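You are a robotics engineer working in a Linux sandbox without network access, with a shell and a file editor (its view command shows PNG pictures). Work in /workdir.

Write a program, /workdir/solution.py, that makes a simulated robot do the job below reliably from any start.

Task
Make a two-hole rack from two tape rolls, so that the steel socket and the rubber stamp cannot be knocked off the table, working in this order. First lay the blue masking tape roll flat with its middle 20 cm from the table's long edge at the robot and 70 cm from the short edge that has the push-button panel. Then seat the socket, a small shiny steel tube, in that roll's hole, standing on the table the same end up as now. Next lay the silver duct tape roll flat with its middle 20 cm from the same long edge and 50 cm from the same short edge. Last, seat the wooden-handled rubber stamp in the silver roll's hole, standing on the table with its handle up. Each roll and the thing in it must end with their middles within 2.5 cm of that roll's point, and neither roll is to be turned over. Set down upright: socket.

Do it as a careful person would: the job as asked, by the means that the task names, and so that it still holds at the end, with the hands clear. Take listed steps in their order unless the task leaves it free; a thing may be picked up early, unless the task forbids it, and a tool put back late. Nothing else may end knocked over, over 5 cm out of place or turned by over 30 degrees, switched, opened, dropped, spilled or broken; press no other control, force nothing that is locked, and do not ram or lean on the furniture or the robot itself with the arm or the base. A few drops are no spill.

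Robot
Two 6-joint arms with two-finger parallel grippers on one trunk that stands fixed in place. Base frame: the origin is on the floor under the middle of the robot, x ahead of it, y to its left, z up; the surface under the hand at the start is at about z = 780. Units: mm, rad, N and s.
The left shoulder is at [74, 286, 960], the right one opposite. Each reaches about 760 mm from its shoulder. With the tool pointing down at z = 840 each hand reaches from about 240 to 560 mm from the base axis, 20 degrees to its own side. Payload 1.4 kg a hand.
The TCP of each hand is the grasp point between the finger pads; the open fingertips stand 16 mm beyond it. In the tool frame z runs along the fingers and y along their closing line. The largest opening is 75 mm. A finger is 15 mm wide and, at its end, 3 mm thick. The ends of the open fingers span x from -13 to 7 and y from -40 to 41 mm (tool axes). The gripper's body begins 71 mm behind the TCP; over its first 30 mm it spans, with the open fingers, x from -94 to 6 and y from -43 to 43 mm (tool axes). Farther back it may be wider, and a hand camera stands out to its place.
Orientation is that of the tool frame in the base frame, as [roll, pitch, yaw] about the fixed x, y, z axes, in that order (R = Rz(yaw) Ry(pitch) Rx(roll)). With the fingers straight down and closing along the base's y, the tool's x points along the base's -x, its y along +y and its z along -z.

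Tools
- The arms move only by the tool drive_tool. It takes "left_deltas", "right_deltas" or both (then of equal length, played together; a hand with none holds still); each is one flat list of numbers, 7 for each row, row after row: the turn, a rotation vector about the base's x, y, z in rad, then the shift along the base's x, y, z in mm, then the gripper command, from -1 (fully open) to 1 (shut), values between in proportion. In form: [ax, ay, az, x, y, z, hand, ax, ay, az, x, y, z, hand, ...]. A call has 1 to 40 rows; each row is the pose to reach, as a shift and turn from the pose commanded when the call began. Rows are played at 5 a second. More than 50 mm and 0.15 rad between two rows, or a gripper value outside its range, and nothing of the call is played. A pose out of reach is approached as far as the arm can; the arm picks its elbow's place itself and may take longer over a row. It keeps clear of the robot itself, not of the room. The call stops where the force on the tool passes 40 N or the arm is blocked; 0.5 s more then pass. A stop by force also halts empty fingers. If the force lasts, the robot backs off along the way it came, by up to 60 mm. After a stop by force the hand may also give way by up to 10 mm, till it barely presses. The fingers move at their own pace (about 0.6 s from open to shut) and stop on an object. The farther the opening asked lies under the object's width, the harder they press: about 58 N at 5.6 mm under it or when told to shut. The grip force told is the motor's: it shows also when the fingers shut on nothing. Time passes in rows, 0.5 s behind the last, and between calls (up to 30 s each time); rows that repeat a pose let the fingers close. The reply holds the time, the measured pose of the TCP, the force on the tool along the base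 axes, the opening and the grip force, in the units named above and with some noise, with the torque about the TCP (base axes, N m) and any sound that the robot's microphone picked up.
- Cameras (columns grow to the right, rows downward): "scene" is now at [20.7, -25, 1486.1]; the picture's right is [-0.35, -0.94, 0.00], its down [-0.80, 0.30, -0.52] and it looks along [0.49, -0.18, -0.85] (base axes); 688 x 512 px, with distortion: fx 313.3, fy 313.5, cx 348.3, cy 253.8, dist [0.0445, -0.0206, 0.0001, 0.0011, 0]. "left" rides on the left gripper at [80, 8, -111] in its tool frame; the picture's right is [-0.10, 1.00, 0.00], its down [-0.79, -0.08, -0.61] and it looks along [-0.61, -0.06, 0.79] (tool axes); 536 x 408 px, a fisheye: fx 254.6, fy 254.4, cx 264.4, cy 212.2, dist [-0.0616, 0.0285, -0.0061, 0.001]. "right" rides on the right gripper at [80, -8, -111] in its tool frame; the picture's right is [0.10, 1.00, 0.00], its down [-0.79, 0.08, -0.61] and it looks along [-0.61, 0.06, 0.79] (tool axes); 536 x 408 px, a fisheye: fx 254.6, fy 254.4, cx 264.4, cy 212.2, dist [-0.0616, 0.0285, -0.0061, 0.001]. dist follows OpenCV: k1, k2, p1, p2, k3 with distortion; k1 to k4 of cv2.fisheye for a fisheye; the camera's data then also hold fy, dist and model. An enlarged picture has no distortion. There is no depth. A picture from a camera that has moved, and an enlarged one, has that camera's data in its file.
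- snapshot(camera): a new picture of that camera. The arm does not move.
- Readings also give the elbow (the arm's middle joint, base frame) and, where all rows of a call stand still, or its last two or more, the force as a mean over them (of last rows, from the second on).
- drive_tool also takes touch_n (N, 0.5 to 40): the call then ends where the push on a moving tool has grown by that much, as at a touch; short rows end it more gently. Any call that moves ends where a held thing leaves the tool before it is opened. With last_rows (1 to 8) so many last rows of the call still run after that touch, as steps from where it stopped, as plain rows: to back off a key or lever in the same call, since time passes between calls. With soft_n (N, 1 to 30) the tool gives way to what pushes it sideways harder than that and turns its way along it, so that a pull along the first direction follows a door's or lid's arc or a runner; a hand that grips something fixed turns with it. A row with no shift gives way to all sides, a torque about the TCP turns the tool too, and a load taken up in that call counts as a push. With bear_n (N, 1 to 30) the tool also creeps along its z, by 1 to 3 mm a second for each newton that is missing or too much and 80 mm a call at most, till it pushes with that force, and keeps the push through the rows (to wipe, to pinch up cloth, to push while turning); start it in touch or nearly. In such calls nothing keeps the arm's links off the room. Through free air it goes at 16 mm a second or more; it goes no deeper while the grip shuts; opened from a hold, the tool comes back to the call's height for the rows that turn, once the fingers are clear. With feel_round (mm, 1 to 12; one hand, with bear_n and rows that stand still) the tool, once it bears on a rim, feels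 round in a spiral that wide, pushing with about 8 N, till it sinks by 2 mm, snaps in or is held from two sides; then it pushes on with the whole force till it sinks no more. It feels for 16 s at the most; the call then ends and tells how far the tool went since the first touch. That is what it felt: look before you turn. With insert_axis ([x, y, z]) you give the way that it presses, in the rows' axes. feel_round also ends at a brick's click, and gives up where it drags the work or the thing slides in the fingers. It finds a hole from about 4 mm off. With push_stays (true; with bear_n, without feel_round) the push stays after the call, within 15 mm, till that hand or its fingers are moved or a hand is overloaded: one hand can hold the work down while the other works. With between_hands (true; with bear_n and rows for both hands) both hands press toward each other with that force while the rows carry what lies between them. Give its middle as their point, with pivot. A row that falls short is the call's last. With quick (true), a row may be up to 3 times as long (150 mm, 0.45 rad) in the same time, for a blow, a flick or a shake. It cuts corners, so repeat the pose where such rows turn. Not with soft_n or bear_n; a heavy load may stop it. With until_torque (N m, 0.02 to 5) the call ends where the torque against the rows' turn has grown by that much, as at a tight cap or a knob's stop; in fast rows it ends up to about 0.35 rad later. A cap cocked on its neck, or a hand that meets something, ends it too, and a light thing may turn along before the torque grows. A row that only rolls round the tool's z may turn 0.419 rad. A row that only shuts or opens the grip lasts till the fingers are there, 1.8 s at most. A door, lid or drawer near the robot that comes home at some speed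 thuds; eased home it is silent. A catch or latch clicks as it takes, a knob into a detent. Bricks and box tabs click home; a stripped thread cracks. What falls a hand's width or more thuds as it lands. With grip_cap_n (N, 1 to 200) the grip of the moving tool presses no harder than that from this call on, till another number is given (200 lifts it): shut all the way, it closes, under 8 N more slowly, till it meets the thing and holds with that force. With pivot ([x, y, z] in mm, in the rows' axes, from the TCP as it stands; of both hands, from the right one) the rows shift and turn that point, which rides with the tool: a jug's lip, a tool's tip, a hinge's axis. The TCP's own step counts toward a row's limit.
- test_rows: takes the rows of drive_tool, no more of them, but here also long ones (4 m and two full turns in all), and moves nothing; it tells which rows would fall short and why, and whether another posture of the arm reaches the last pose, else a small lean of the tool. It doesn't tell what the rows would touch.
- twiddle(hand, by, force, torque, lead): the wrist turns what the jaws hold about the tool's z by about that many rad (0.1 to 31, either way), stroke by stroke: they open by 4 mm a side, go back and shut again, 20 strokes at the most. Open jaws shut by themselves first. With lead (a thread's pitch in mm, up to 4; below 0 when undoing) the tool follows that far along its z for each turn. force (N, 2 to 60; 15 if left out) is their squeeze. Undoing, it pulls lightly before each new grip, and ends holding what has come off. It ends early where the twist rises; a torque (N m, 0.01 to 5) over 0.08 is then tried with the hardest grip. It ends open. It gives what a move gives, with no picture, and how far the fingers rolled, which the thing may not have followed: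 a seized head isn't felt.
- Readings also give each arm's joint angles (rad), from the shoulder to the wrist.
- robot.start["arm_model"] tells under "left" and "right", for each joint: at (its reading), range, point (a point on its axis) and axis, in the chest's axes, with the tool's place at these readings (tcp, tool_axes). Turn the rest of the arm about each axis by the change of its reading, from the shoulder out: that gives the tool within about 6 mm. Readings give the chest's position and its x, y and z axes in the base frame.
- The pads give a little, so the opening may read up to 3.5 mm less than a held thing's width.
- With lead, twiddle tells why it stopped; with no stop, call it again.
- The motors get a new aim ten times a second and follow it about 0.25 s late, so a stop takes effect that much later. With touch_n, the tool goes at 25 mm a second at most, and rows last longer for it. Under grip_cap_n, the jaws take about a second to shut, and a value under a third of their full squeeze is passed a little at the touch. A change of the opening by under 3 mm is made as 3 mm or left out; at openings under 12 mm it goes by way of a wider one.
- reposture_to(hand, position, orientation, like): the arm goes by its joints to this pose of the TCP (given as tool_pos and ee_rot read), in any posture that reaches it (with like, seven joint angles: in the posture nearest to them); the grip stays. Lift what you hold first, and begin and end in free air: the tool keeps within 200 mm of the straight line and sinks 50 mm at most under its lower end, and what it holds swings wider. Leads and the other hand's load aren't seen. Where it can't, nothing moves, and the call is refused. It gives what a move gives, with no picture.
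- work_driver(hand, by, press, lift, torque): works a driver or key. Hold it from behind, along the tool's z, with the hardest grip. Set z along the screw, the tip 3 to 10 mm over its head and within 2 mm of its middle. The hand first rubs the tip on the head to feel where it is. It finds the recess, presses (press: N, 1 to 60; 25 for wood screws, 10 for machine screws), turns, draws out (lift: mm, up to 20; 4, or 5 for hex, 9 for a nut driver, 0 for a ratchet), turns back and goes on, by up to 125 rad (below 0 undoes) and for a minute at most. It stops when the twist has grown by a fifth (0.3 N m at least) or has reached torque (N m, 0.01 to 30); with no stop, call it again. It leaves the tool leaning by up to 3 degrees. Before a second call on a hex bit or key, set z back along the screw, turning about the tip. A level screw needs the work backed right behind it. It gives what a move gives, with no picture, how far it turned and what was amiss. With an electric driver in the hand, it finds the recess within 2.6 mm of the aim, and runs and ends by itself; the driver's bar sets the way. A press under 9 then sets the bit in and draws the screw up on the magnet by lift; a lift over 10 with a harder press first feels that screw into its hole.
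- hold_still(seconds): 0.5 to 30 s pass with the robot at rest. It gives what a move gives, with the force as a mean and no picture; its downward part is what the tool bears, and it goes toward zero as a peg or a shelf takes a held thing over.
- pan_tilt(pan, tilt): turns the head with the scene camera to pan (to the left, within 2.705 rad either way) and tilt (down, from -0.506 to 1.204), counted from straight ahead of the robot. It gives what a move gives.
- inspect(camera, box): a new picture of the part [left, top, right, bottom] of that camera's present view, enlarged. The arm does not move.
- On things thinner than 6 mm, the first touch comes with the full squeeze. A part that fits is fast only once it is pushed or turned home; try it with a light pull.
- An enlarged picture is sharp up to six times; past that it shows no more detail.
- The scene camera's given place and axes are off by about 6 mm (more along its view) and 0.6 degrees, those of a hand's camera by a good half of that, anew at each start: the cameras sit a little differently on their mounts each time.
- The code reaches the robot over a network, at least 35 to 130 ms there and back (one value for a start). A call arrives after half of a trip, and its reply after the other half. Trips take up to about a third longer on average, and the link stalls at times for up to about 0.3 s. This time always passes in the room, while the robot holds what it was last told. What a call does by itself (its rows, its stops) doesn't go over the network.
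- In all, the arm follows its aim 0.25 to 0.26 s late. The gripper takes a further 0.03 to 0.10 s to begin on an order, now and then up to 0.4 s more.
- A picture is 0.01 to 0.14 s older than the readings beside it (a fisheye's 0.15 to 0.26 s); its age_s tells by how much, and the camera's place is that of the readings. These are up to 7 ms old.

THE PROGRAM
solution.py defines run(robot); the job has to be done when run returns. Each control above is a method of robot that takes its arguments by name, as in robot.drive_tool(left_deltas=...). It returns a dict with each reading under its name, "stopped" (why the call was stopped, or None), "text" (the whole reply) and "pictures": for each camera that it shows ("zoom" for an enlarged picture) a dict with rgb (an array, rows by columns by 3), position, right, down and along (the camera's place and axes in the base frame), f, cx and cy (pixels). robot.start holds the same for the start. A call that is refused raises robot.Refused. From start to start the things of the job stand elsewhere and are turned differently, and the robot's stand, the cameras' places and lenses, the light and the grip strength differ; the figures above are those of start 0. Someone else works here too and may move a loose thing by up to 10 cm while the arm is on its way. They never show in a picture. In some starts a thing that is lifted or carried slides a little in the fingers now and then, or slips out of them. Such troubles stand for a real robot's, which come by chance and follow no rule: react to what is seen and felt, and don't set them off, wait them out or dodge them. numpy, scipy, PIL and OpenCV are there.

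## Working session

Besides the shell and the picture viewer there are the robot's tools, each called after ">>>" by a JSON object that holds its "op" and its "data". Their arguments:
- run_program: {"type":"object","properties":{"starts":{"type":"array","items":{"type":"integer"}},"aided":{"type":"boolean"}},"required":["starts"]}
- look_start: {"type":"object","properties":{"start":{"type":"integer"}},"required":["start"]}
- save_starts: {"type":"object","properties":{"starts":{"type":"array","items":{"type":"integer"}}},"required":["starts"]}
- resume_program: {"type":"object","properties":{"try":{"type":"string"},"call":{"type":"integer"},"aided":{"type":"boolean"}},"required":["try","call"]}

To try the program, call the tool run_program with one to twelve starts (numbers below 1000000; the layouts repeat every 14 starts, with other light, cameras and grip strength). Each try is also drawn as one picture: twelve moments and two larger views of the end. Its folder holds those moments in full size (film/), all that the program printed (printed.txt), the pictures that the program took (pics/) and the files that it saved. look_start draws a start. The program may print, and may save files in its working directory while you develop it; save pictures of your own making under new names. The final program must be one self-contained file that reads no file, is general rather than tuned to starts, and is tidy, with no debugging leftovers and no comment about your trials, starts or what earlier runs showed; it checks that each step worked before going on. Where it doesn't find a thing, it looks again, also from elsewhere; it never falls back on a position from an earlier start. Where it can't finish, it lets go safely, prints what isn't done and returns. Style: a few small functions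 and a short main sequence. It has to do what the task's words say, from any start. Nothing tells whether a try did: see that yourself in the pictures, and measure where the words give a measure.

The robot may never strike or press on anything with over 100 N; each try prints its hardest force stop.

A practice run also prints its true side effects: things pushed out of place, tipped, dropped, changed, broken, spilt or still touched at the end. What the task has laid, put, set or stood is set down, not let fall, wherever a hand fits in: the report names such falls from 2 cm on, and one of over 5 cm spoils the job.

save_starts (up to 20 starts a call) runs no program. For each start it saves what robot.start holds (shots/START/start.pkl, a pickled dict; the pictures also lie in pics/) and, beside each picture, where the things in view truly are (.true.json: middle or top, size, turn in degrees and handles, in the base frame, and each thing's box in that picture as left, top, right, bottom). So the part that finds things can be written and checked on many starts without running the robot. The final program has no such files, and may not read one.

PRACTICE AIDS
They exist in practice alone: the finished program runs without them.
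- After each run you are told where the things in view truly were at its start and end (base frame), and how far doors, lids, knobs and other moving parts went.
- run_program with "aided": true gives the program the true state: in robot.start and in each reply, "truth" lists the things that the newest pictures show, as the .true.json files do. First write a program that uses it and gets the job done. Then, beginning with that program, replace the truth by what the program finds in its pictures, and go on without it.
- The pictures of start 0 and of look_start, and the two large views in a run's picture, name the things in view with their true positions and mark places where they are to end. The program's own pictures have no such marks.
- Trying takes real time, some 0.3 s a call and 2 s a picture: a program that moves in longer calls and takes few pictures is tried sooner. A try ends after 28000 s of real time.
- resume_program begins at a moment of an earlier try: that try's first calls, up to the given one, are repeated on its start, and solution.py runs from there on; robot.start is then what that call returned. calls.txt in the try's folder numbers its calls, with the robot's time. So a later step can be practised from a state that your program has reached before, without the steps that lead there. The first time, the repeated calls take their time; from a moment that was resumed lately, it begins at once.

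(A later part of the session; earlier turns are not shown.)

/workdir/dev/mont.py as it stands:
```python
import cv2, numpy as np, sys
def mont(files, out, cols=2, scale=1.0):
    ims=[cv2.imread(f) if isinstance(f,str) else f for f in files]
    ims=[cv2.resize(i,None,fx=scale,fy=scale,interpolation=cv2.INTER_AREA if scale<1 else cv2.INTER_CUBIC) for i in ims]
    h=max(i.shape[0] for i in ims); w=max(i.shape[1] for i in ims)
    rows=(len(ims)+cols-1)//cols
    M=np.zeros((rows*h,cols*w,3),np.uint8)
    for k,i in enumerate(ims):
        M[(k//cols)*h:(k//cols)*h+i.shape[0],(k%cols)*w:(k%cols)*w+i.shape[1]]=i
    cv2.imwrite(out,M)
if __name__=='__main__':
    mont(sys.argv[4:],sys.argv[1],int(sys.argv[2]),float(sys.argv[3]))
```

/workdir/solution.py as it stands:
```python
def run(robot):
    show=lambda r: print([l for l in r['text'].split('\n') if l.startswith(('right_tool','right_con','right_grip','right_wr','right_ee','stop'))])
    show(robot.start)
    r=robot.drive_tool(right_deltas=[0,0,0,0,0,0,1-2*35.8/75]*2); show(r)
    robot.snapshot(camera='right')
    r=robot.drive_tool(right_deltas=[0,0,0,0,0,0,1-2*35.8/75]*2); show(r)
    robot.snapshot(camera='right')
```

```bash
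cd /workdir && ls dev runs && cat dev/make.sh && cat dev/debug.py && sed -n 1,330p dev/clean.py
```

```text
dev:
base.py
cache.py
clean.py
debug.py
e1.py
e2.py
e3.py
e4.py
kin.py
kk.py
m1.png
m2.png
make.sh
map10.png
map13.png
map2.png
map5.png
maps.pkl
mont.py
p1.py
reg10.png
reg13.png
reg2.png
reg5.png
stampviews.pkl
swivel.py
t1.py
t10.py
t11.py
t12.py
t13.py
t14.py
t15.py
t2.py
t3.py
t4.py
t5.py
t6.py
t7.py
t8.py
t9.py
vis.py

runs:
002_start1
003_start0
004_start10
004_start13
004_start2
004_start5
005_start4
005_start6
006_start14
006_start15
006_start16
006_start17
006_start18
006_start19
006_start20
006_start21
006_start22
006_start23
006_start24
006_start25
007_start0
008_start1
008_start2
008_start3
008_start5
009_start3
cd /workdir; cat dev/clean.py dev/debug.py > solution.py; python3 -c "import solution"


# ================================================================ development only
import pickle as _pickle, time as _time, traceback as _tb
np.set_printoptions(precision=1, suppress=True, linewidth=200)
_NAMES = {BLUE: 'masking tape', SILVER: 'duct tape', SOCKET: 'socket', STAMP: 'rubber stamp'}
_S = dict(truth={}, n=0, time=0, log=[], calls=0)
def _note(*a):
    with open('notes.txt', 'a') as f: print(f"[{_S['calls']} t={_S['time']:.0f}]", *a, file=f)
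def _truth(thing):
    t = _S['truth'].get(_NAMES[thing])
    return '' if t is None else f"true {t['centre']} tilt {t.get('tilt')} yaw {t.get('yaw')} z {t.get('foot_top_z')}"
def _fmt(m):
    if m is None: return 'None'
    return f"{m[:3,3]} tilt {np.degrees(np.arccos(np.clip(abs(m[2,2]),0,1))):.1f} head {np.degrees(np.arctan2(-m[0,1],m[1,1])):.0f}"
class _Robot:
    def __init__(s, r): s._r = r; s.start = r.start; s.Refused = r.Refused
    def __getattr__(s, name):
        def call(**k):
            r = getattr(s._r, name)(**k); _S['calls'] += 1
            _S['time'] = r.get('time', _S['time'])
            for t in r.get('truth') or []: _S['truth'][t['name']] = t
            if r.get('stopped') or 'sound' in r.get('text', '') or 'heard' in r.get('text', ''):
                _note('STOP/SOUND', name, r.get('stopped'), [l for l in r['text'].split('\n') if not l.startswith(('left_', 'right_', 'chest', 'head', 'time'))])
            _S['last'] = r
            return r
        return call
def _wrap(owner, name, after):
    f = owner[name] if isinstance(owner, dict) else getattr(owner, name)
    def g(*a, **k):
        t = _time.process_time(); r = f(*a, **k); after(r, _time.process_time() - t, *a, **k); return r
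    owner.__setitem__(name, g) if isinstance(owner, dict) else setattr(owner, name, g)
def _keep(kind, **k):
    _S['n'] += 1; _pickle.dump(dict(k, truth=dict(_S['truth'])), open(f"k{_S['n']:02d}_{kind}.pkl", 'wb')); return f"k{_S['n']:02d}"
def _pack(v):
    d = dict(v.__dict__); d['rgb'] = np.clip(d['rgb'] * 150, 0, 255).astype(np.uint8); return d
def _after_survey(r, dt, *a, **k):
    _note('SURVEY', _keep('survey', view=_pack(r.top), places={t.name: p for t, p in r.places.items()}, points=r.points and list(r.points.values()), boxes=r.boxes), f'{dt:.1f}s', 'points', r.points and [p[:2] for p in r.points.values()], 'eye', r.top.pose[:3, 3])
    for t, p in r.places.items(): _note('   ', t.name, _fmt(p), _truth(t))
def _after_look(r, dt, arm, *a):
    _note('look', _keep('look', view=_pack(r), tool=arm.tool, width=arm.width), arm.side, _fmt(arm.tool), 'error', arm.error[0], np.degrees(arm.error[1]), 'w', arm.width, f'{dt:.1f}s')
def _after_follow(r, dt, arm, targets, **k):
    e = between(targets[-1], arm.tool)
    _note('  follow', arm.side, len(targets), _fmt(arm.tool), 'off', e[0], np.degrees(e[1]), 'F', _S['last'][arm.side + '_contact_force'], 'w', arm.width)
def _after_find(r, dt, view, thing, near=None):
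    if view.fisheye: _note('  find', thing.name, _fmt(r), 'near', near, _truth(thing), f'{dt:.1f}s')
_G = globals()
_wrap(_G, 'survey', _after_survey); _wrap(Arm, 'look', _after_look); _wrap(Arm, 'follow', _after_follow); _wrap(_G, 'find', _after_find)
_wrap(Arm, 'grip', lambda r, dt, arm, o: _note('  grip', o, arm.width, _S['last'][arm.side + '_grip_force'], _fmt(arm.tool)))
_wrap(_G, 'fingertip_offset', lambda r, dt, *a: _note('tips', r))
_wrap(_G, 'plan', lambda r, dt, arms, scene, thing, *a: _note('PLAN', thing.name, r[0].side, _fmt(r[1]), '->', _fmt(r[2]), f'{dt:.1f}s'))
_wrap(_G, 'take', lambda r, dt, arm, scene, thing, *a: _note('TAKEN', thing.name, r[:3, 3], r[:3, 2] * 100))
_wrap(_G, 'lower', lambda r, dt, *a, **k: _note('LOWERED', r))
_wrap(_G, 'fit_stamp', lambda r, dt, view, outline, guess, free: free[2] and _note('  fit', f'{r[0]:.2f}', _fmt(r[1]), 'guess', _fmt(guess), _truth(STAMP)))
_print = print
def print(*a, **k):
    _print(*a, **k)
    if 'file' not in k: _note('PRINT', *a)
_run = run
def run(robot):
    try: _run(_Robot(robot))
    except Exception: print(_tb.format_exc()[-1200:])
"""Makes a two-hole rack from two tape rolls and seats the socket and the stamp in it.

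The head camera gives a top-down map of the table. Each hand picture is matched against the
speckles of that map, which tells where the hand truly is. Units: mm and rad.
"""
from collections import namedtuple
from itertools import product

import cv2
import numpy as np
from numpy.linalg import inv, norm
from scipy import ndimage, stats
from scipy.optimize import least_squares
from scipy.spatial.transform import Rotation

TABLE = 780.0
UP = np.array([0.0, 0.0, 1.0])
MAP_X, MAP_Y = (150, 1000), (-600, 720)

Thing = namedtuple("Thing", "name radius height grip_height grip_width")
BLUE = Thing("blue masking tape roll", 56, 25, 19, 18)
SILVER = Thing("silver duct tape roll", 57.5, 48, 34, 19.5)
SOCKET = Thing("socket", 9.2, 28, 20, 18)
STAMP = Thing("rubber stamp", 33, 78, 61, 31)
HOLE, CORE = 38, 41  # inner and outer radius of a roll's card core
STAMP_BALLS = np.array([*product((-26, 26), (-9.5, 9.5), (5.5, 14), [4.7]),  # x, y, z, radius: the stamp's hull
                        (0, 0, 59, 16.3), (0, 0, 73.5, 3)])
FROM_EDGES = {BLUE: (200, 700), SILVER: (200, 500)}  # from the long edge and from the panel's edge
SEATS = {SOCKET: BLUE, STAMP: SILVER}
ORDER = (BLUE, SOCKET, SILVER, STAMP)

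Scene = namedtuple("Scene", "top places points boxes")


class Trouble(Exception):
    """A step did not go as it should."""


# ---------------------------------------------------------------- poses and pictures

def pose(position=(0, 0, 0), rotation=np.eye(3)):
    matrix = np.eye(4)
    matrix[:3, :3], matrix[:3, 3] = rotation, position
    return matrix


def turned(vector):
    return Rotation.from_rotvec(vector).as_matrix()


def nudged(frame, shift=(0, 0, 0), turn=(0, 0, 0)):
    """The frame, shifted and turned about its own origin, both in base axes."""
    return pose(frame[:3, 3] + shift, turned(turn) @ frame[:3, :3])


def between(start, end):
    """The shift and the turn that nudge one frame onto another."""
    return np.array([end[:3, 3] - start[:3, 3], Rotation.from_matrix(end[:3, :3] @ start[:3, :3].T).as_rotvec()])


def apply(frame, points):
    return points @ frame[:3, :3].T + frame[:3, 3]


def plane(xs, ys, height=0.0):
    """A grid of points, 1 mm apart, at a height over the table."""
    x, y = np.mgrid[xs[0]:xs[1], ys[0]:ys[1]]
    return np.dstack([x, y, np.full(x.shape, TABLE + height)])


def compass(count):
    """Level unit vectors all round."""
    angles = np.arange(count) * 2 * np.pi / count
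    return np.c_[np.cos(angles), np.sin(angles), 0 * angles]


class View:
    """A picture together with its camera."""

    def __init__(self, picture):
        axes = np.array([picture[key] for key in ("right", "down", "along")], float).T
        self.pose = pose(picture["position"], Rotation.from_matrix(axes).as_matrix())
        self.rgb = picture["rgb"].astype(np.float32)
        self.size = np.array(self.rgb.shape[1::-1])
        self.focal = np.array([picture["f"], picture.get("fy", picture["f"])])
        self.centre = np.array([picture["cx"], picture["cy"]])
        self.fisheye = [*picture["dist"][::-1], 1] if picture.get("model") == "fisheye" else None

    def project(self, points):
        local = apply(inv(self.pose), points)
        side = np.maximum(norm(local[..., :2], axis=-1, keepdims=True), 1e-9)
        angle = np.minimum(np.arctan2(side, local[..., 2:]), 1.5)
        radius = angle * np.polyval(self.fisheye, angle ** 2) if self.fisheye else np.tan(angle)
        return local[..., :2] / side * radius * self.focal + self.centre

    def rays(self, pixels):
        flat = (pixels - self.centre) / self.focal
        radius = np.maximum(norm(flat, axis=-1, keepdims=True), 1e-9)
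        angle = np.arctan(radius)
        for _ in range(6 if self.fisheye else 0):
            angle = radius / np.polyval(self.fisheye, angle ** 2)
        local = np.concatenate([flat / radius * np.sin(angle), np.cos(angle)], -1)
        return local @ self.pose[:3, :3].T

    def on_plane(self, pixels, height=0.0):
        rays, eye = self.rays(pixels), self.pose[:3, 3]
        return eye + rays * (TABLE + height - eye[2]) / np.minimum(rays[..., 2:], -1e-3)

    def sample(self, points):
        """The colours seen at a grid of points; black outside the picture."""
        return cv2.remap(self.rgb, self.project(points).astype(np.float32), None, cv2.INTER_LINEAR)

    def balance(self, table_colours):
        """Scales the colours so that the bare table reads 1, 1, 1."""
        colours = table_colours.reshape(-1, 3)
        light = colours.sum(1)
        self.rgb /= np.median(colours[light >= np.median(light)], 0) + 1e-3


def chroma(rgb):
    """How much redder than green, and how much greener than blue, each pixel is."""
    red, green, blue = np.log(np.moveaxis(rgb, -1, 0) + 0.02)
    return red - green, green - blue


def map_table(robot):
    """Joins enlarged head pictures into one view from straight above, about 1 mm a pixel."""
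    head = View(robot.snapshot(camera="scene")["pictures"]["scene"])
    grid, total, weights = plane(MAP_X, MAP_Y), 0, 1e-6
    for xs, ys in product([(220, 530), (500, 1000)], [(-600, -140), (-180, 280), (240, 720)]):
        corners = head.project(np.array([[x, y, TABLE] for x in xs for y in ys]))
        low = np.clip(corners.min(0), 0, head.size - 60)
        box = np.r_[low, np.clip(corners.max(0), low + 60, head.size)].astype(int).tolist()
        tile = View(robot.inspect(camera="scene", box=box)["pictures"]["zoom"])
        pixels = tile.project(grid)
        weight = np.clip(np.minimum(pixels, tile.size - 1 - pixels).min(-1, keepdims=True) - 2, 0, 60)
        total, weights = total + tile.sample(grid) * weight, weights + weight
    x, y, z = head.pose[:3, 3]
    view = View(dict(rgb=total / weights, position=(x, y, z), right=(0, 1, 0), down=(1, 0, 0), along=-UP,
                     f=z - TABLE, cx=y - MAP_Y[0], cy=x - MAP_X[0]))
    view.balance(view.sample(plane((380, 580), (-350, 450))))
    return view


def speckles(rgb):
    grey = np.log(rgb.mean(2) + 0.1 * np.percentile(rgb[::4, ::4], 90) + 1e-6).astype(np.float32)
    return np.clip(cv2.GaussianBlur(grey, (0, 0), 1) - cv2.GaussianBlur(grey, (0, 0), 4), -0.06, 0.06)


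def summit(score):
    """Row and column of the highest score, between pixels; None if it lies on the border."""
    row, column = np.unravel_index(score.argmax(), score.shape)
    if not (0 < row < score.shape[0] - 1 and 0 < column < score.shape[1] - 1):
        return None
    before, at, after = np.array([score[row - 1:row + 2, column], score[row, column - 1:column + 2]]).T
    return (row, column) + (before - after) / (2 * (before - 2 * at + after) - 1e-9)


def match_patches(view, top, search, half=16):
    """Pairs of pixels: where a patch of the table is seen, and where the map expects it."""
    ground = view.on_plane(np.dstack(np.meshgrid(*map(np.arange, view.size))))
    seen, expected = speckles(view.rgb), speckles(top.sample(ground))
    eye, grey = view.pose[:3, 3], view.rgb.mean(2)
    usable = norm(ground - eye, axis=2) < 6 * (eye[2] - TABLE)
    usable &= ndimage.uniform_filter(1.0 * (grey < 0.3 * np.percentile(grey, 90)), 2 * half) < 0.05
    pairs = []
    for u, v in product(*(range(half + 3, n - half - 3, half) for n in view.size)):
        if not usable[v, u]:
            continue
        left, upper = max(0, u - half - search), max(0, v - half - search)
        score = cv2.matchTemplate(expected[upper:v + half + search, left:u + half + search],
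                                  seen[v - half:v + half, u - half:u + half], cv2.TM_CCOEFF_NORMED)
        peak = summit(score)
        if score.max() > 0.45 and peak is not None:
            pairs.append([(u, v), peak[::-1] + (left + half, upper + half)])
    return np.reshape(pairs, (-1, 2, 2)).transpose(1, 0, 2)


def register(view, top):
    """Corrects a hand picture's pose and colours by the table in it. Tells whether that worked."""
    guess, change = view.pose, np.zeros(6)

    def misses(change):
        view.pose = nudged(guess, change[:3], change[3:] / 200)
        return view.project(ground) - seen

    for search in (55, 10, 3):
        seen, expected = match_patches(view, top, search)
        if len(seen) < 20:
            return False
        if search > 10:  # keep the largest group of patches that are displaced alike
            apart = lambda points: norm(points[:, None] - points, axis=2)
            alike = apart(seen - expected) < 4 + 0.08 * apart(seen)
            group = alike[alike.sum(1).argmax()]
            seen, expected = seen[group], expected[group]
        ground = view.on_plane(expected)
        change = least_squares(lambda c: np.r_[misses(c).ravel(), 0.02 * c], change, loss="cauchy",
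                               f_scale=3 if search > 10 else 1).x
        good = norm(misses(change), axis=1) < 1.2
    if good.sum() < max(20, 0.5 * len(good)):
        return False
    view.balance(view.sample(ground[None, good]))
    return True


# ---------------------------------------------------------------- finding things

def edge_line(band):
    """Slope and offset of the line where the rows of a band of the map step up to the table."""
    band = cv2.GaussianBlur(band[..., 0], (0, 0), 1)
    bright = band > 0.75 * np.percentile(band, 85, axis=1, keepdims=True)
    steps = ndimage.binary_opening(bright, np.ones((1, 12))).argmax(1)
    rough = stats.siegelslopes(steps)[:2]
    return least_squares(lambda line: np.polyval(line, np.arange(len(steps))) - steps, rough, loss="cauchy").x


def roll_points(top):
    """Each roll's point, measured from the table's two edges; None if they are not seen square."""
    slope, front = edge_line(top.sample(plane((MAP_X[0], 600), (-400, 450))).transpose(1, 0, 2))
    front += MAP_X[0] + 400 * slope  # the long edge: x = front + slope * y
    first = int(front + 500 * slope) + 20
    lean, side = edge_line(top.sample(plane((first, first + 260), (300, MAP_Y[1])))[:, ::-1])
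    side = MAP_Y[1] - 1 - side + lean * first  # the panel's edge: y = side - lean * x
    if abs(slope - lean) > 0.05:
        return None
    return {roll: np.r_[np.linalg.solve([[1, -slope], [lean, 1]], [front + ahead, side - aside]), TABLE]
            for roll, (ahead, aside) in FROM_EDGES.items()}


def find_boxes(top):
    """Upright cylinders (x, y, top, radius) that cover the napkin boxes, found by their pink print."""
    grid = plane(MAP_X, MAP_Y)
    warm, yellow = chroma(cv2.GaussianBlur(top.sample(grid), (0, 0), 1))
    pink = ndimage.binary_opening((warm > 0.07) & (np.abs(yellow) < 0.6 * warm), np.ones((2, 15)))
    covered = ndimage.maximum_filter1d(pink, 99, axis=0, origin=49)
    return np.array([[x, y, TABLE + 115, 10] for x, y, _ in grid[::12, ::12][covered[::12, ::12]]]).reshape(-1, 4)


def search_grid(near, height, margin):
    """The points to search at a height: round a place, or else all over the table."""
    if near is None:
        return plane((200, 880), (-560, 560), height)
    x, y = near[:2].astype(int)
    return plane((x - margin, x + margin), (y - margin, y + margin), height)


def ring_mean(image, inner, outer, spin=0):
    """The mean of the image on a ring round each pixel, weighted by cos and sin of spin times the angle."""
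    x, y = np.mgrid[-int(outer) - 1:int(outer) + 2, -int(outer) - 1:int(outer) + 2]
    ring = np.clip(np.minimum(np.hypot(x, y) - inner, outer - np.hypot(x, y)) + 0.5, 0, 1)
    kernel = ring / ring.sum() * np.exp(1j * spin * np.arctan2(y, x))
    filtered = lambda part, weights: cv2.filter2D(part.astype(np.float32), -1, weights.astype(np.float32))
    return filtered(image.real, kernel.real) + (filtered(image.imag, kernel.imag) if spin else 0)


def best_foot(score, grid, least):
    peak = summit(score)
    return None if peak is None or score.max() < least else np.r_[grid[0, 0, :2] + peak, TABLE]


def core_circle(view, roll, foot):
    """The foot and the radius that fit the outer edge of a roll's core best."""
    outward, radii = compass(90), np.arange(CORE - 6, CORE + 6, 0.1)
    rgb = view.sample(foot + roll.height * UP + outward[:, None] * radii[:, None])
    edge = radii[ndimage.gaussian_filter1d(rgb[..., 2] - rgb[..., 0], 8, axis=1, order=1, mode="nearest").argmax(1)]
    x, y, radius = least_squares(lambda c: outward[:, :2] @ c[:2] + c[2] - edge, [0, 0, CORE], loss="cauchy",
                                 f_scale=0.4).x
    return foot + (x, y, 0), radius


def find_roll(view, roll, near=None):
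    """A roll that lies flat, found by the brown ring of its core and the tape's colour round it."""
    grid = search_grid(near, roll.height, 90)
    yellow = chroma(view.sample(grid))[1]
    card = np.clip(yellow / 0.15, 0, 1)
    score = ring_mean(card, CORE - 3.5, CORE - 1) - ring_mean(card, CORE + 1, CORE + 4)
    blue = ring_mean(yellow < -0.25, CORE + 3, roll.radius - 3) > 0.3
    foot = best_foot(score * (blue == (roll is BLUE)), grid, 0.45)
    return None if foot is None else pose(core_circle(view, roll, foot)[0])


def find_socket(view, near=None):
    """The standing socket, found by the round edges of its upper rim and the dark hole in it."""
    grid = search_grid(near, SOCKET.height, 30)
    rgb = view.sample(grid)
    grey = cv2.GaussianBlur(np.log(rgb.mean(2) + 0.1), (0, 0), 0.7)
    dx, dy = np.gradient(grey)
    slope = dx + 1j * dy
    score = ring_mean(slope ** 2 / (np.abs(slope) ** 2 + 0.04 ** 2), 6, 10, spin=2)
    if near is None:
        score *= np.clip((ring_mean(grey, 12, 18) - ring_mean(grey, -1, 5.5)) / 0.4, 0, 1)
        clutter = (np.hypot(*chroma(cv2.GaussianBlur(rgb, (0, 0), 2))) > 0.05) | (rgb.mean(2) < 0.55)
        score *= np.clip(1 - 2 * ring_mean(clutter, 14, 40), 0, 1)
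    foot = best_foot(score, grid, 0.38)
    return None if foot is None else pose(foot)


def wood_rays(view, near):
    """The rays that see the largest wooden patch, of all or of those near a point."""
    warm, yellow = chroma(cv2.GaussianBlur(view.rgb, (0, 0), 1.2))
    wood = ndimage.binary_opening((warm - yellow / 2 > 0.045) & (warm > 0.12) & (yellow > 0.1), np.ones((3, 3)))
    patches, pixels = ndimage.label(wood)[0][wood], np.argwhere(wood)[:, ::-1]
    rays, counted = view.rays(pixels), yellow[wood] > 0.25
    if near is not None:
        counted &= norm(np.cross(rays, near - view.pose[:3, 3]), axis=1) < 40
    sizes = np.bincount(patches, counted, 1)
    return rays[patches == sizes.argmax()] if sizes.max() > 100 else None


def hull_planes(rays):
    """Outward normals of planes through the eye that touch a bundle of rays all round."""
    axes = np.linalg.svd(rays.mean(0)[None])[2]
    ahead, around = axes[0] * np.sign(axes[0] @ rays[0]), compass(36)[:, :2] @ axes[1:]
    normals = around - (around @ rays.T / (rays @ ahead)).max(1)[:, None] * ahead
    return normals / norm(normals, axis=1, keepdims=True)


def fit_stamp(view, rays, guess, free):
    """Moves the stamp's model until it fills the rays' hull. free weighs the three shifts and turns."""
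    normals = hull_planes(rays)
    placed = lambda change: nudged(guess, change[:3] * free[:3], change[3:] * free[3:] / 40)
    misses = lambda change: (normals @ (apply(placed(change), STAMP_BALLS[:, :3]) - view.pose[:3, 3]).T
                             + STAMP_BALLS[:, 3]).max(1)
    change = np.zeros(6)
    for scale in (5, 0.8):
        change = least_squares(lambda c: np.r_[misses(c), 0.03 * c], change, loss="cauchy", f_scale=scale).x
    return np.mean(1 / (1 + (misses(change) / 1.5) ** 2)), placed(change), misses(change)


def find_stamp(view, near=None):
```

```bash
cd /workdir && sed -n 330,720p dev/clean.py; cat dev/kk.py
```

```text
def find_stamp(view, near=None):
    """The standing stamp, found by the outline of its wood."""
    rays = wood_rays(view, None if near is None else near + 40 * UP)
    if rays is None:
        return None
    eye, ray = view.pose[:3, 3], rays.mean(0)
    foot = eye + ray * (TABLE + 35 - eye[2]) / ray[2] - 35 * UP if near is None else near
    fits = [fit_stamp(view, rays, pose(foot, turned(yaw * UP)), np.array([1, 1, 0, 0, 0, 1])) for yaw in np.arange(6) * np.pi / 6]
    share, place, _ = max(fits, key=lambda fit: fit[0])
    return place if share > 0.4 else None


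def find(view, thing, near=None):
    """The pose of the middle of a thing's foot, or None."""
    if thing is STAMP:
        return find_stamp(view, near)
    return find_socket(view, near) if thing is SOCKET else find_roll(view, thing, near)


def survey(robot):
    """Maps the table and finds the things on it."""
    robot.pan_tilt(pan=0.1, tilt=0.92)
    top = map_table(robot)
    silver = find_roll(top, SILVER)
    if silver is not None:  # the core's known size corrects the camera's height, and so the map's scale
        rim = TABLE + SILVER.height
        top.pose[2, 3] = rim + (top.pose[2, 3] - rim) * CORE / core_circle(top, SILVER, silver[:3, 3])[1]
    places = {roll: find(top, roll) for roll in FROM_EDGES}
    for thing, roll in SEATS.items():
        seated = None if places[roll] is None else find(top, thing, places[roll][:3, 3])
        places[thing] = find(top, thing) if seated is None else seated
    return Scene(top, places, roll_points(top), find_boxes(top))


# ---------------------------------------------------------------- the arms

def fingertip_offset(views, tools):
    """How far the open fingertips are seen from their proper place, in tool axes."""
    light = np.max([view.rgb.max(2) / np.percentile(view.rgb.max(2), 80) for view in views], 0)
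    patches = ndimage.label(light < 0.4)[0]
    tips = []
    for side in (patches[-90:-30, 20:60], patches[-90:-30, -60:-20]):
        pixels = np.argwhere(patches == np.bincount(side.ravel(), side.ravel() > 0).argmax())[:, ::-1]
        tips.append(pixels[pixels[:, 1] < pixels[:, 1].min() + 6].mean(0))
    rays = views[0].rays(np.array(tips)) @ tools[0][:3, :3]
    rays /= rays[:, 2:]
    tips = apply(inv(tools[0]), views[0].pose[:3, 3]) + rays * 77.5 / (abs(rays[0, 1] - rays[1, 1]) + 1e-6)
    offset = tips.mean(0) - (6.3, 0, 14)
    return offset if norm(offset) < 9 and abs(tips[0, 0] - tips[1, 0]) < 3 else np.zeros(3)


class Arm:
    """One arm. Its poses are true ones: the readings, corrected by its last hand picture."""

    def __init__(self, robot, side):
        self.robot, self.side = robot, side
        model = robot.start["arm_model"][side]
        self.live = np.any(model["axis"], axis=1)
        self.zero, self.limits, self.axes, self.points = (
            np.array(model[key], float)[self.live] for key in ("at", "range", "axis", "point"))
        self.points += robot.start["chest position"]
        self.rest = pose(np.add(model["tcp"], robot.start["chest position"]),
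                         Rotation.from_matrix(np.transpose(model["tool_axes"])).as_matrix())
        self.error, self.lean, self.command, self.parked = np.zeros((2, 3)), np.zeros(6), -1, False
        self.read(robot.start)
        self.mount = inv(self.reading) @ View(robot.start["pictures"][side]).pose

    def read(self, reply):
        value = lambda name: reply[f"{self.side}_{name}"]
        self.reading = pose(value("tool_pos"), Rotation.from_euler("xyz", value("ee_rot")).as_matrix())
        self.joints = self.inverse(self.reading, np.array(value("joint angles"))[self.live])[0]
        self.width = value("grip_width")

    @property
    def tool(self):
        return nudged(self.reading, *self.error)

    def forward(self, joints):
        """The tool's pose at these joint angles, and its Jacobian (turns count 200 mm a rad)."""
        link, axes, points = np.eye(4), [], []
        for axis, point, turn in zip(self.axes, self.points, turned(self.axes * (joints - self.zero)[:, None])):
            axes.append(link[:3, :3] @ axis)
            points.append(apply(link, point))
            link = link @ pose(point - turn @ point, turn)
        tool = link @ self.rest
        return tool, np.c_[np.cross(axes, tool[:3, 3] - points), 200 * np.array(axes)].T

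    def inverse(self, target, joints, margin=0.0):
        """The joint angles for a pose, sought from the given ones, and by how much they miss it."""
        for _ in range(30):
            tool, jacobian = self.forward(joints)
            miss = (between(tool, target) * [[1], [200]]).ravel()
            if norm(miss) < 0.05:
                break
            step = np.linalg.solve(jacobian.T @ jacobian + 25 * np.eye(6), jacobian.T @ miss)
            joints = np.clip(joints + step / max(1, np.abs(step).max() / 0.4), *(self.limits + (margin, -margin)).T)
        return joints, norm(miss)

    def facing(self, point, tilt, swing=0.0):
        """The tool at a point, its fingers tilted from straight down away from the shoulder."""
        x, y, _ = point - self.points[0]
        return pose(point, turned((np.arctan2(y, x) + swing) * UP) @ turned((0, np.pi - tilt, 0)))

    def reaches(self, tool, spare):
        """Whether the arm reaches a pose with its joints off their stops and some length to spare."""
        outward = tool[:3, 3] - self.points[1]
        seed = np.array([np.arctan2(outward[1], outward[0]), *self.zero[1:5], 0])
        return self.inverse(nudged(tool, spare * outward / norm(outward)), seed, 0.1)[1] < 1

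    def drive(self, rows):
        reply = self.robot.drive_tool(**{f"{self.side}_deltas": [
            float(value) for shift, turn in rows for value in (*turn, *shift, self.command)]})
        self.read(reply)
        if reply["stopped"]:
            self.lean = np.zeros(6)
            raise Trouble(f"the {self.side} arm was stopped: {reply['stopped']}")

    def steps(self, start, end, pace):
        """Joint angles from start to end, close enough together for one row each."""
        shift, turn = norm(between(self.forward(start)[0], self.forward(end)[0]), axis=1)
        if shift <= pace and turn <= 0.1:
            return [end]
        return self.steps(start, (start + end) / 2, pace) + self.steps((start + end) / 2, end, pace)

    def aim(self, joints):
        """The pose to command for these joint angles, with each joint led by its friction."""
        reach = norm((self.forward(joints)[0][:3, 3] - self.points[0])[:2])
        return self.forward(joints + self.lean * (3.5, 0.022 * reach, 4.5, 2.5, 4.5, 4.5) / 1000)[0]

    def follow(self, targets, pace=28):
        """Moves the tool through the poses."""
        path, self.parked = [self.joints], False
        for target in targets:
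            joints, miss = self.inverse(nudged(target, *-self.error), path[-1])
            if miss > 5:
                raise Trouble(f"the {self.side} arm does not reach far enough")
            path += self.steps(path[-1], joints, pace)
        for first in range(0, len(path) - 1, 39):
            origin, rows = self.aim(path[first]), []
            for before, joints in zip(path[first:first + 39], path[first + 1:]):
                self.lean = np.where(np.abs(joints - before) > 0.0015, np.sign(joints - before), self.lean)
                rows.append(between(origin, self.aim(joints)))
            self.drive(rows + rows[-1:])

    def settle(self, target):
        """Moves the tool to a pose, and again while it is off."""
        for _ in range(4):
            self.follow([target], pace=20)
            if norm(between(self.tool, target) * [[1], [80]]) < 2:
                break

    def grip(self, opening):
        self.command = 1 - 2 * min(opening, 75) / 75
        self.drive([np.zeros((2, 3))] * 2)

    def park(self):
        """Takes the hand up and out to the side, clear of the head camera's view."""
        if not self.parked:
            self.error, outward = np.zeros((2, 3)), np.sign(self.points[0, 1])
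            self.follow([self.facing(np.array([380, 300 * outward, TABLE + 240]), 0.3),
                         self.facing(np.array([150, 590 * outward, TABLE + 240]), 0.2)])
            self.parked = True

    def calibrate(self):
        """Finds where the hand camera sits, from the open fingertips seen against changing ground."""
        views, tools, outward = [], [], np.sign(self.points[0, 1])
        self.grip(75)
        for x in (330, 390):
            self.follow([self.facing(np.array([x, 280 * outward, TABLE + 220]), 0.1)])
            views.append(View(self.robot.inspect(camera=self.side, box=[170, 130, 366, 250])["pictures"]["zoom"]))
            tools.append(self.reading)
        self.mount = nudged(self.mount, -fingertip_offset(views, tools))

    def look(self, top):
        """Takes a hand picture and learns from it where the tool truly is."""
        for _ in range(2):
            view = View(self.robot.snapshot(camera=self.side)["pictures"][self.side])
            view.pose = self.tool @ self.mount
            if register(view, top):
                self.error = between(self.reading, view.pose @ inv(self.mount))
                return view
        raise Trouble(f"the {self.side} hand camera does not recognise the table")


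# ---------------------------------------------------------------- planning

def footprint(thing, foot):
    """Upright cylinders (x, y, top, radius) that cover a thing."""
    if thing in SEATS:
        return np.array([[*foot[:2], TABLE + thing.height, thing.radius]])
    wall = foot + thing.height * UP + compass(20) * (HOLE + thing.radius) / 2
    return np.c_[wall, np.full(len(wall), 10)]


def obstacles(scene, thing):
    others = [footprint(other, place[:3, 3]) for other, place in scene.places.items()
              if other is not thing and place is not None]
    return np.vstack([scene.boxes, *others])


def hand_parts(tool, opening):
    """Upright cylinders (x, y, bottom, radius) that cover the hand; the fingertips come first."""
    half = opening / 2
    balls = np.array([(-3, side * (half + out), z, radius) for out, z, radius in ((3, 6, 10), (6, -30, 15), (12, -80, 22))
                      for side in (-1, 1)] + [(80, 0, -111, 20), (45, 0, -135, 25), (-55, 0, -95, 42), (0, 0, -180, 45)])
    return np.c_[apply(tool, balls[:, :3]) - balls[:, 3:] * UP, balls[:, 3]]


def clearance(parts, things):
    """The smallest gap, sideways or upward, between moving parts and standing things."""
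    sideways = norm(parts[:, None, :2] - things[:, :2], axis=2) - parts[:, None, 3] - things[:, 3]
    return np.maximum(sideways, parts[:, None, 2] - things[:, 2]).min(initial=1000)


def backed_off(tool, share=1.0):
    """The tool on its way to or from a grasp."""
    return nudged(tool, share * (32 * UP - 45 * tool[:3, 2]))


def grasp_pose(arm, thing, foot, tilt, swing, side):
    """The tool round a thing; a roll is taken by its wall on the given side."""
    tool = arm.facing(foot + thing.grip_height * UP, tilt, swing)
    return nudged(tool, tool[:3, 1] * side * (HOLE + thing.radius) / 2)


def rating(arm, tool, opening, things):
    """How good a grasp pose is: room round the hand counts, and reach to spare."""
    way = [hand_parts(backed_off(tool, share), opening) for share in (0, 0.5, 1)]
    room = min(25, clearance(np.vstack(way), things), way[0][4:, 2].min() - TABLE)
    for spare in (20, 5):
        if arm.reaches(tool, spare) and arm.reaches(nudged(tool, 70 * UP), spare):
            return room + spare / 2
    return -np.inf


def plan(arms, scene, thing, goal):
    """The best arm, and its poses for taking a thing and for setting it down at the goal."""
    things, options = obstacles(scene, thing), []
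    for arm, tilt, side in product(arms, np.radians([15, 25, 35, 45, 52, 58, 64]), (0,) if thing in SEATS else (-1, 1)):
        ends = []
        for foot in (scene.places[thing][:3, 3], goal):
            tools = {swing: grasp_pose(arm, thing, foot, tilt, swing, side) for swing in (0, -0.25, 0.25, -0.5, 0.5)}
            ends.append(max(((rating(arm, tool, thing.grip_width + 26, things) - 8 * abs(swing), tool)
                             for swing, tool in tools.items()), key=lambda end: end[0]))
        (first, taking), (second, setting) = ends
        options.append((min(first, second) + 0.2 * (first + second) - 12 * abs(tilt - 0.4), arm, taking, setting))
    score, *best = max(options, key=lambda option: option[0])
    if not np.isfinite(score):
        raise Trouble(f"the {thing.name} is out of reach")
    return best


def standing(tool, held, foot):
    """The tool's pose, turned as little as can be, that stands what it holds upright at a foot."""
    thing = tool @ held
    axis = np.cross(thing[:3, 2], UP)
    turn = axis / (norm(axis) + 1e-9) * np.arctan2(norm(axis), thing[2, 2])
    return pose(foot, turned(turn) @ thing[:3, :3]) @ inv(held)


# ---------------------------------------------------------------- handling

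def take(arm, scene, thing, grasp):
    """Grips a thing. Returns its pose in the tool's frame."""
    mapped = scene.places[thing][:3, 3]
    arm.grip(thing.grip_width + 30)
    arm.follow([backed_off(grasp, 2.6), backed_off(grasp, 1.2)])
    for share in (0.5, 0):
        place = find(arm.look(scene.top), thing, mapped)
        if place is None or norm(place[:3, 3] - mapped) > 12:
            raise Trouble(f"the {thing.name} is no longer where it was")
        arm.settle(backed_off(nudged(grasp, place[:3, 3] - mapped), share))
    arm.grip(0)
    if abs(arm.width - thing.grip_width) > 6:
        raise Trouble(f"the fingers did not close on the {thing.name}")
    return inv(arm.tool) @ place


def carry(arm, scene, thing, held, setting):
    """Lifts the thing just clear of all that is on its way and brings it over its goal."""
    start, way = arm.tool, between(arm.tool, setting)
    path = [nudged(start, *(share * way)) for share in np.linspace(0, 1, int(norm(way[0]) / 25) + 2)]
    parts = np.vstack([np.r_[hand_parts(tool, thing.grip_width),
                             footprint(thing, (tool @ held)[:3, 3]) - (0, 0, thing.height, 0)] for tool in path])
    things = obstacles(scene, thing)
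    lift = next(lift for lift in range(35, 200, 5) if clearance(parts + (0, 0, lift, 0), things) > 20)
    arm.settle(nudged(start, lift * UP))
    arm.follow([nudged(tool, lift * UP) for tool in path[1:]])


def lower(arm, target):
    """Sinks towards a pose, and a little past it, until the hand no longer follows. Returns its height over it."""
    behind = 0
    while behind < 7 and arm.tool[2, 3] > target[2, 3] - 15:
        height = arm.tool[2, 3]
        arm.follow([nudged(target, (height - 5 - target[2, 3]) * UP)])
        behind = max(0, behind + 4 - (height - arm.tool[2, 3]))
    return arm.tool[2, 3] - target[2, 3]


def set_down(arm, scene, thing, held, setting):
    """Stands the held thing at its goal."""
    foot, roll = (setting @ held)[:3, 3] * (1, 1, 0) + TABLE * UP, SEATS.get(thing)
    rim = roll.height if roll else 0
    for height in (rim + 10, 10):
        view = arm.look(scene.top)
        if thing is STAMP and height > 10:
            held = inv(arm.tool) @ fit_stamp(view, wood_rays(view, apply(arm.tool @ held, 40 * UP)), arm.tool @ held, np.ones(6))[1]
        target = standing(setting, held, foot)
        arm.settle(nudged(target, height * UP))
    if lower(arm, target) > 10:
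        raise Trouble(f"the {thing.name} did not come down on the table")


def let_go(arm):
    """Opens the fingers and backs away."""
    arm.grip(arm.width + 18)
    tool = arm.tool
    arm.follow([nudged(tool, 15 * UP), nudged(backed_off(tool), 15 * UP), backed_off(tool, 2.6)])


def goal_of(scene, thing):
    return scene.places[SEATS[thing]][:3, 3] if thing in SEATS else scene.points[thing]


def is_done(scene, thing):
    return norm(scene.places[thing][:3, 3] - goal_of(scene, thing)) < 12


def move(arms, scene, thing):
    arm, taking, setting = plan(arms, scene, thing, goal_of(scene, thing))
    try:
        held = take(arm, scene, thing, taking)
        setting = standing(setting, held, goal_of(scene, thing))
        carry(arm, scene, thing, held, setting)
        set_down(arm, scene, thing, held, setting)
    finally:
        let_go(arm)
        arm.park()


def run(robot):
    arms = [Arm(robot, side) for side in ("left", "right")]
    for arm in arms:
        arm.calibrate()
        arm.park()
    for _ in range(7):
        scene = survey(robot)
        if any(place is None for place in scene.places.values()):
            print("not found:", [thing.name for thing, place in scene.places.items() if place is None])
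            return
        left = [thing for thing in ORDER if not is_done(scene, thing)]
        if not left:
            print("done")
            return
        try:
            move(arms, scene, left[0])
        except Trouble as trouble:
            print(trouble)
import sys,time,pickle,glob; sys.path.insert(0,'/workdir/dev')
import clean
from clean import *
from mont import mont
np.set_printoptions(precision=1,suppress=True,linewidth=220)
NAMES={BLUE:'masking tape',SILVER:'duct tape',SOCKET:'socket',STAMP:'rubber stamp'}
def K(run,k=None):
    f=run if k is None else glob.glob(f'/workdir/runs/{run}*/k{k:02d}_*.pkl')[0]
    d=pickle.load(open(f,'rb')); v=View.__new__(View); v.__dict__.update(d['view']); v.rgb=v.rgb.astype(np.float32)/150; d['view']=v; return d
def bgr(rgb,k=1):
    im=np.ascontiguousarray(np.clip(rgb[...,::-1]*170,0,255).astype(np.uint8))
    return cv2.resize(im,None,fx=k,fy=k,interpolation=cv2.INTER_CUBIC) if k!=1 else im
def heat(a,lo,hi,k=1):
    return cv2.resize(cv2.applyColorMap(np.clip((a-lo)*255/(hi-lo),0,255).astype(np.uint8),cv2.COLORMAP_JET),None,fx=k,fy=k)
```

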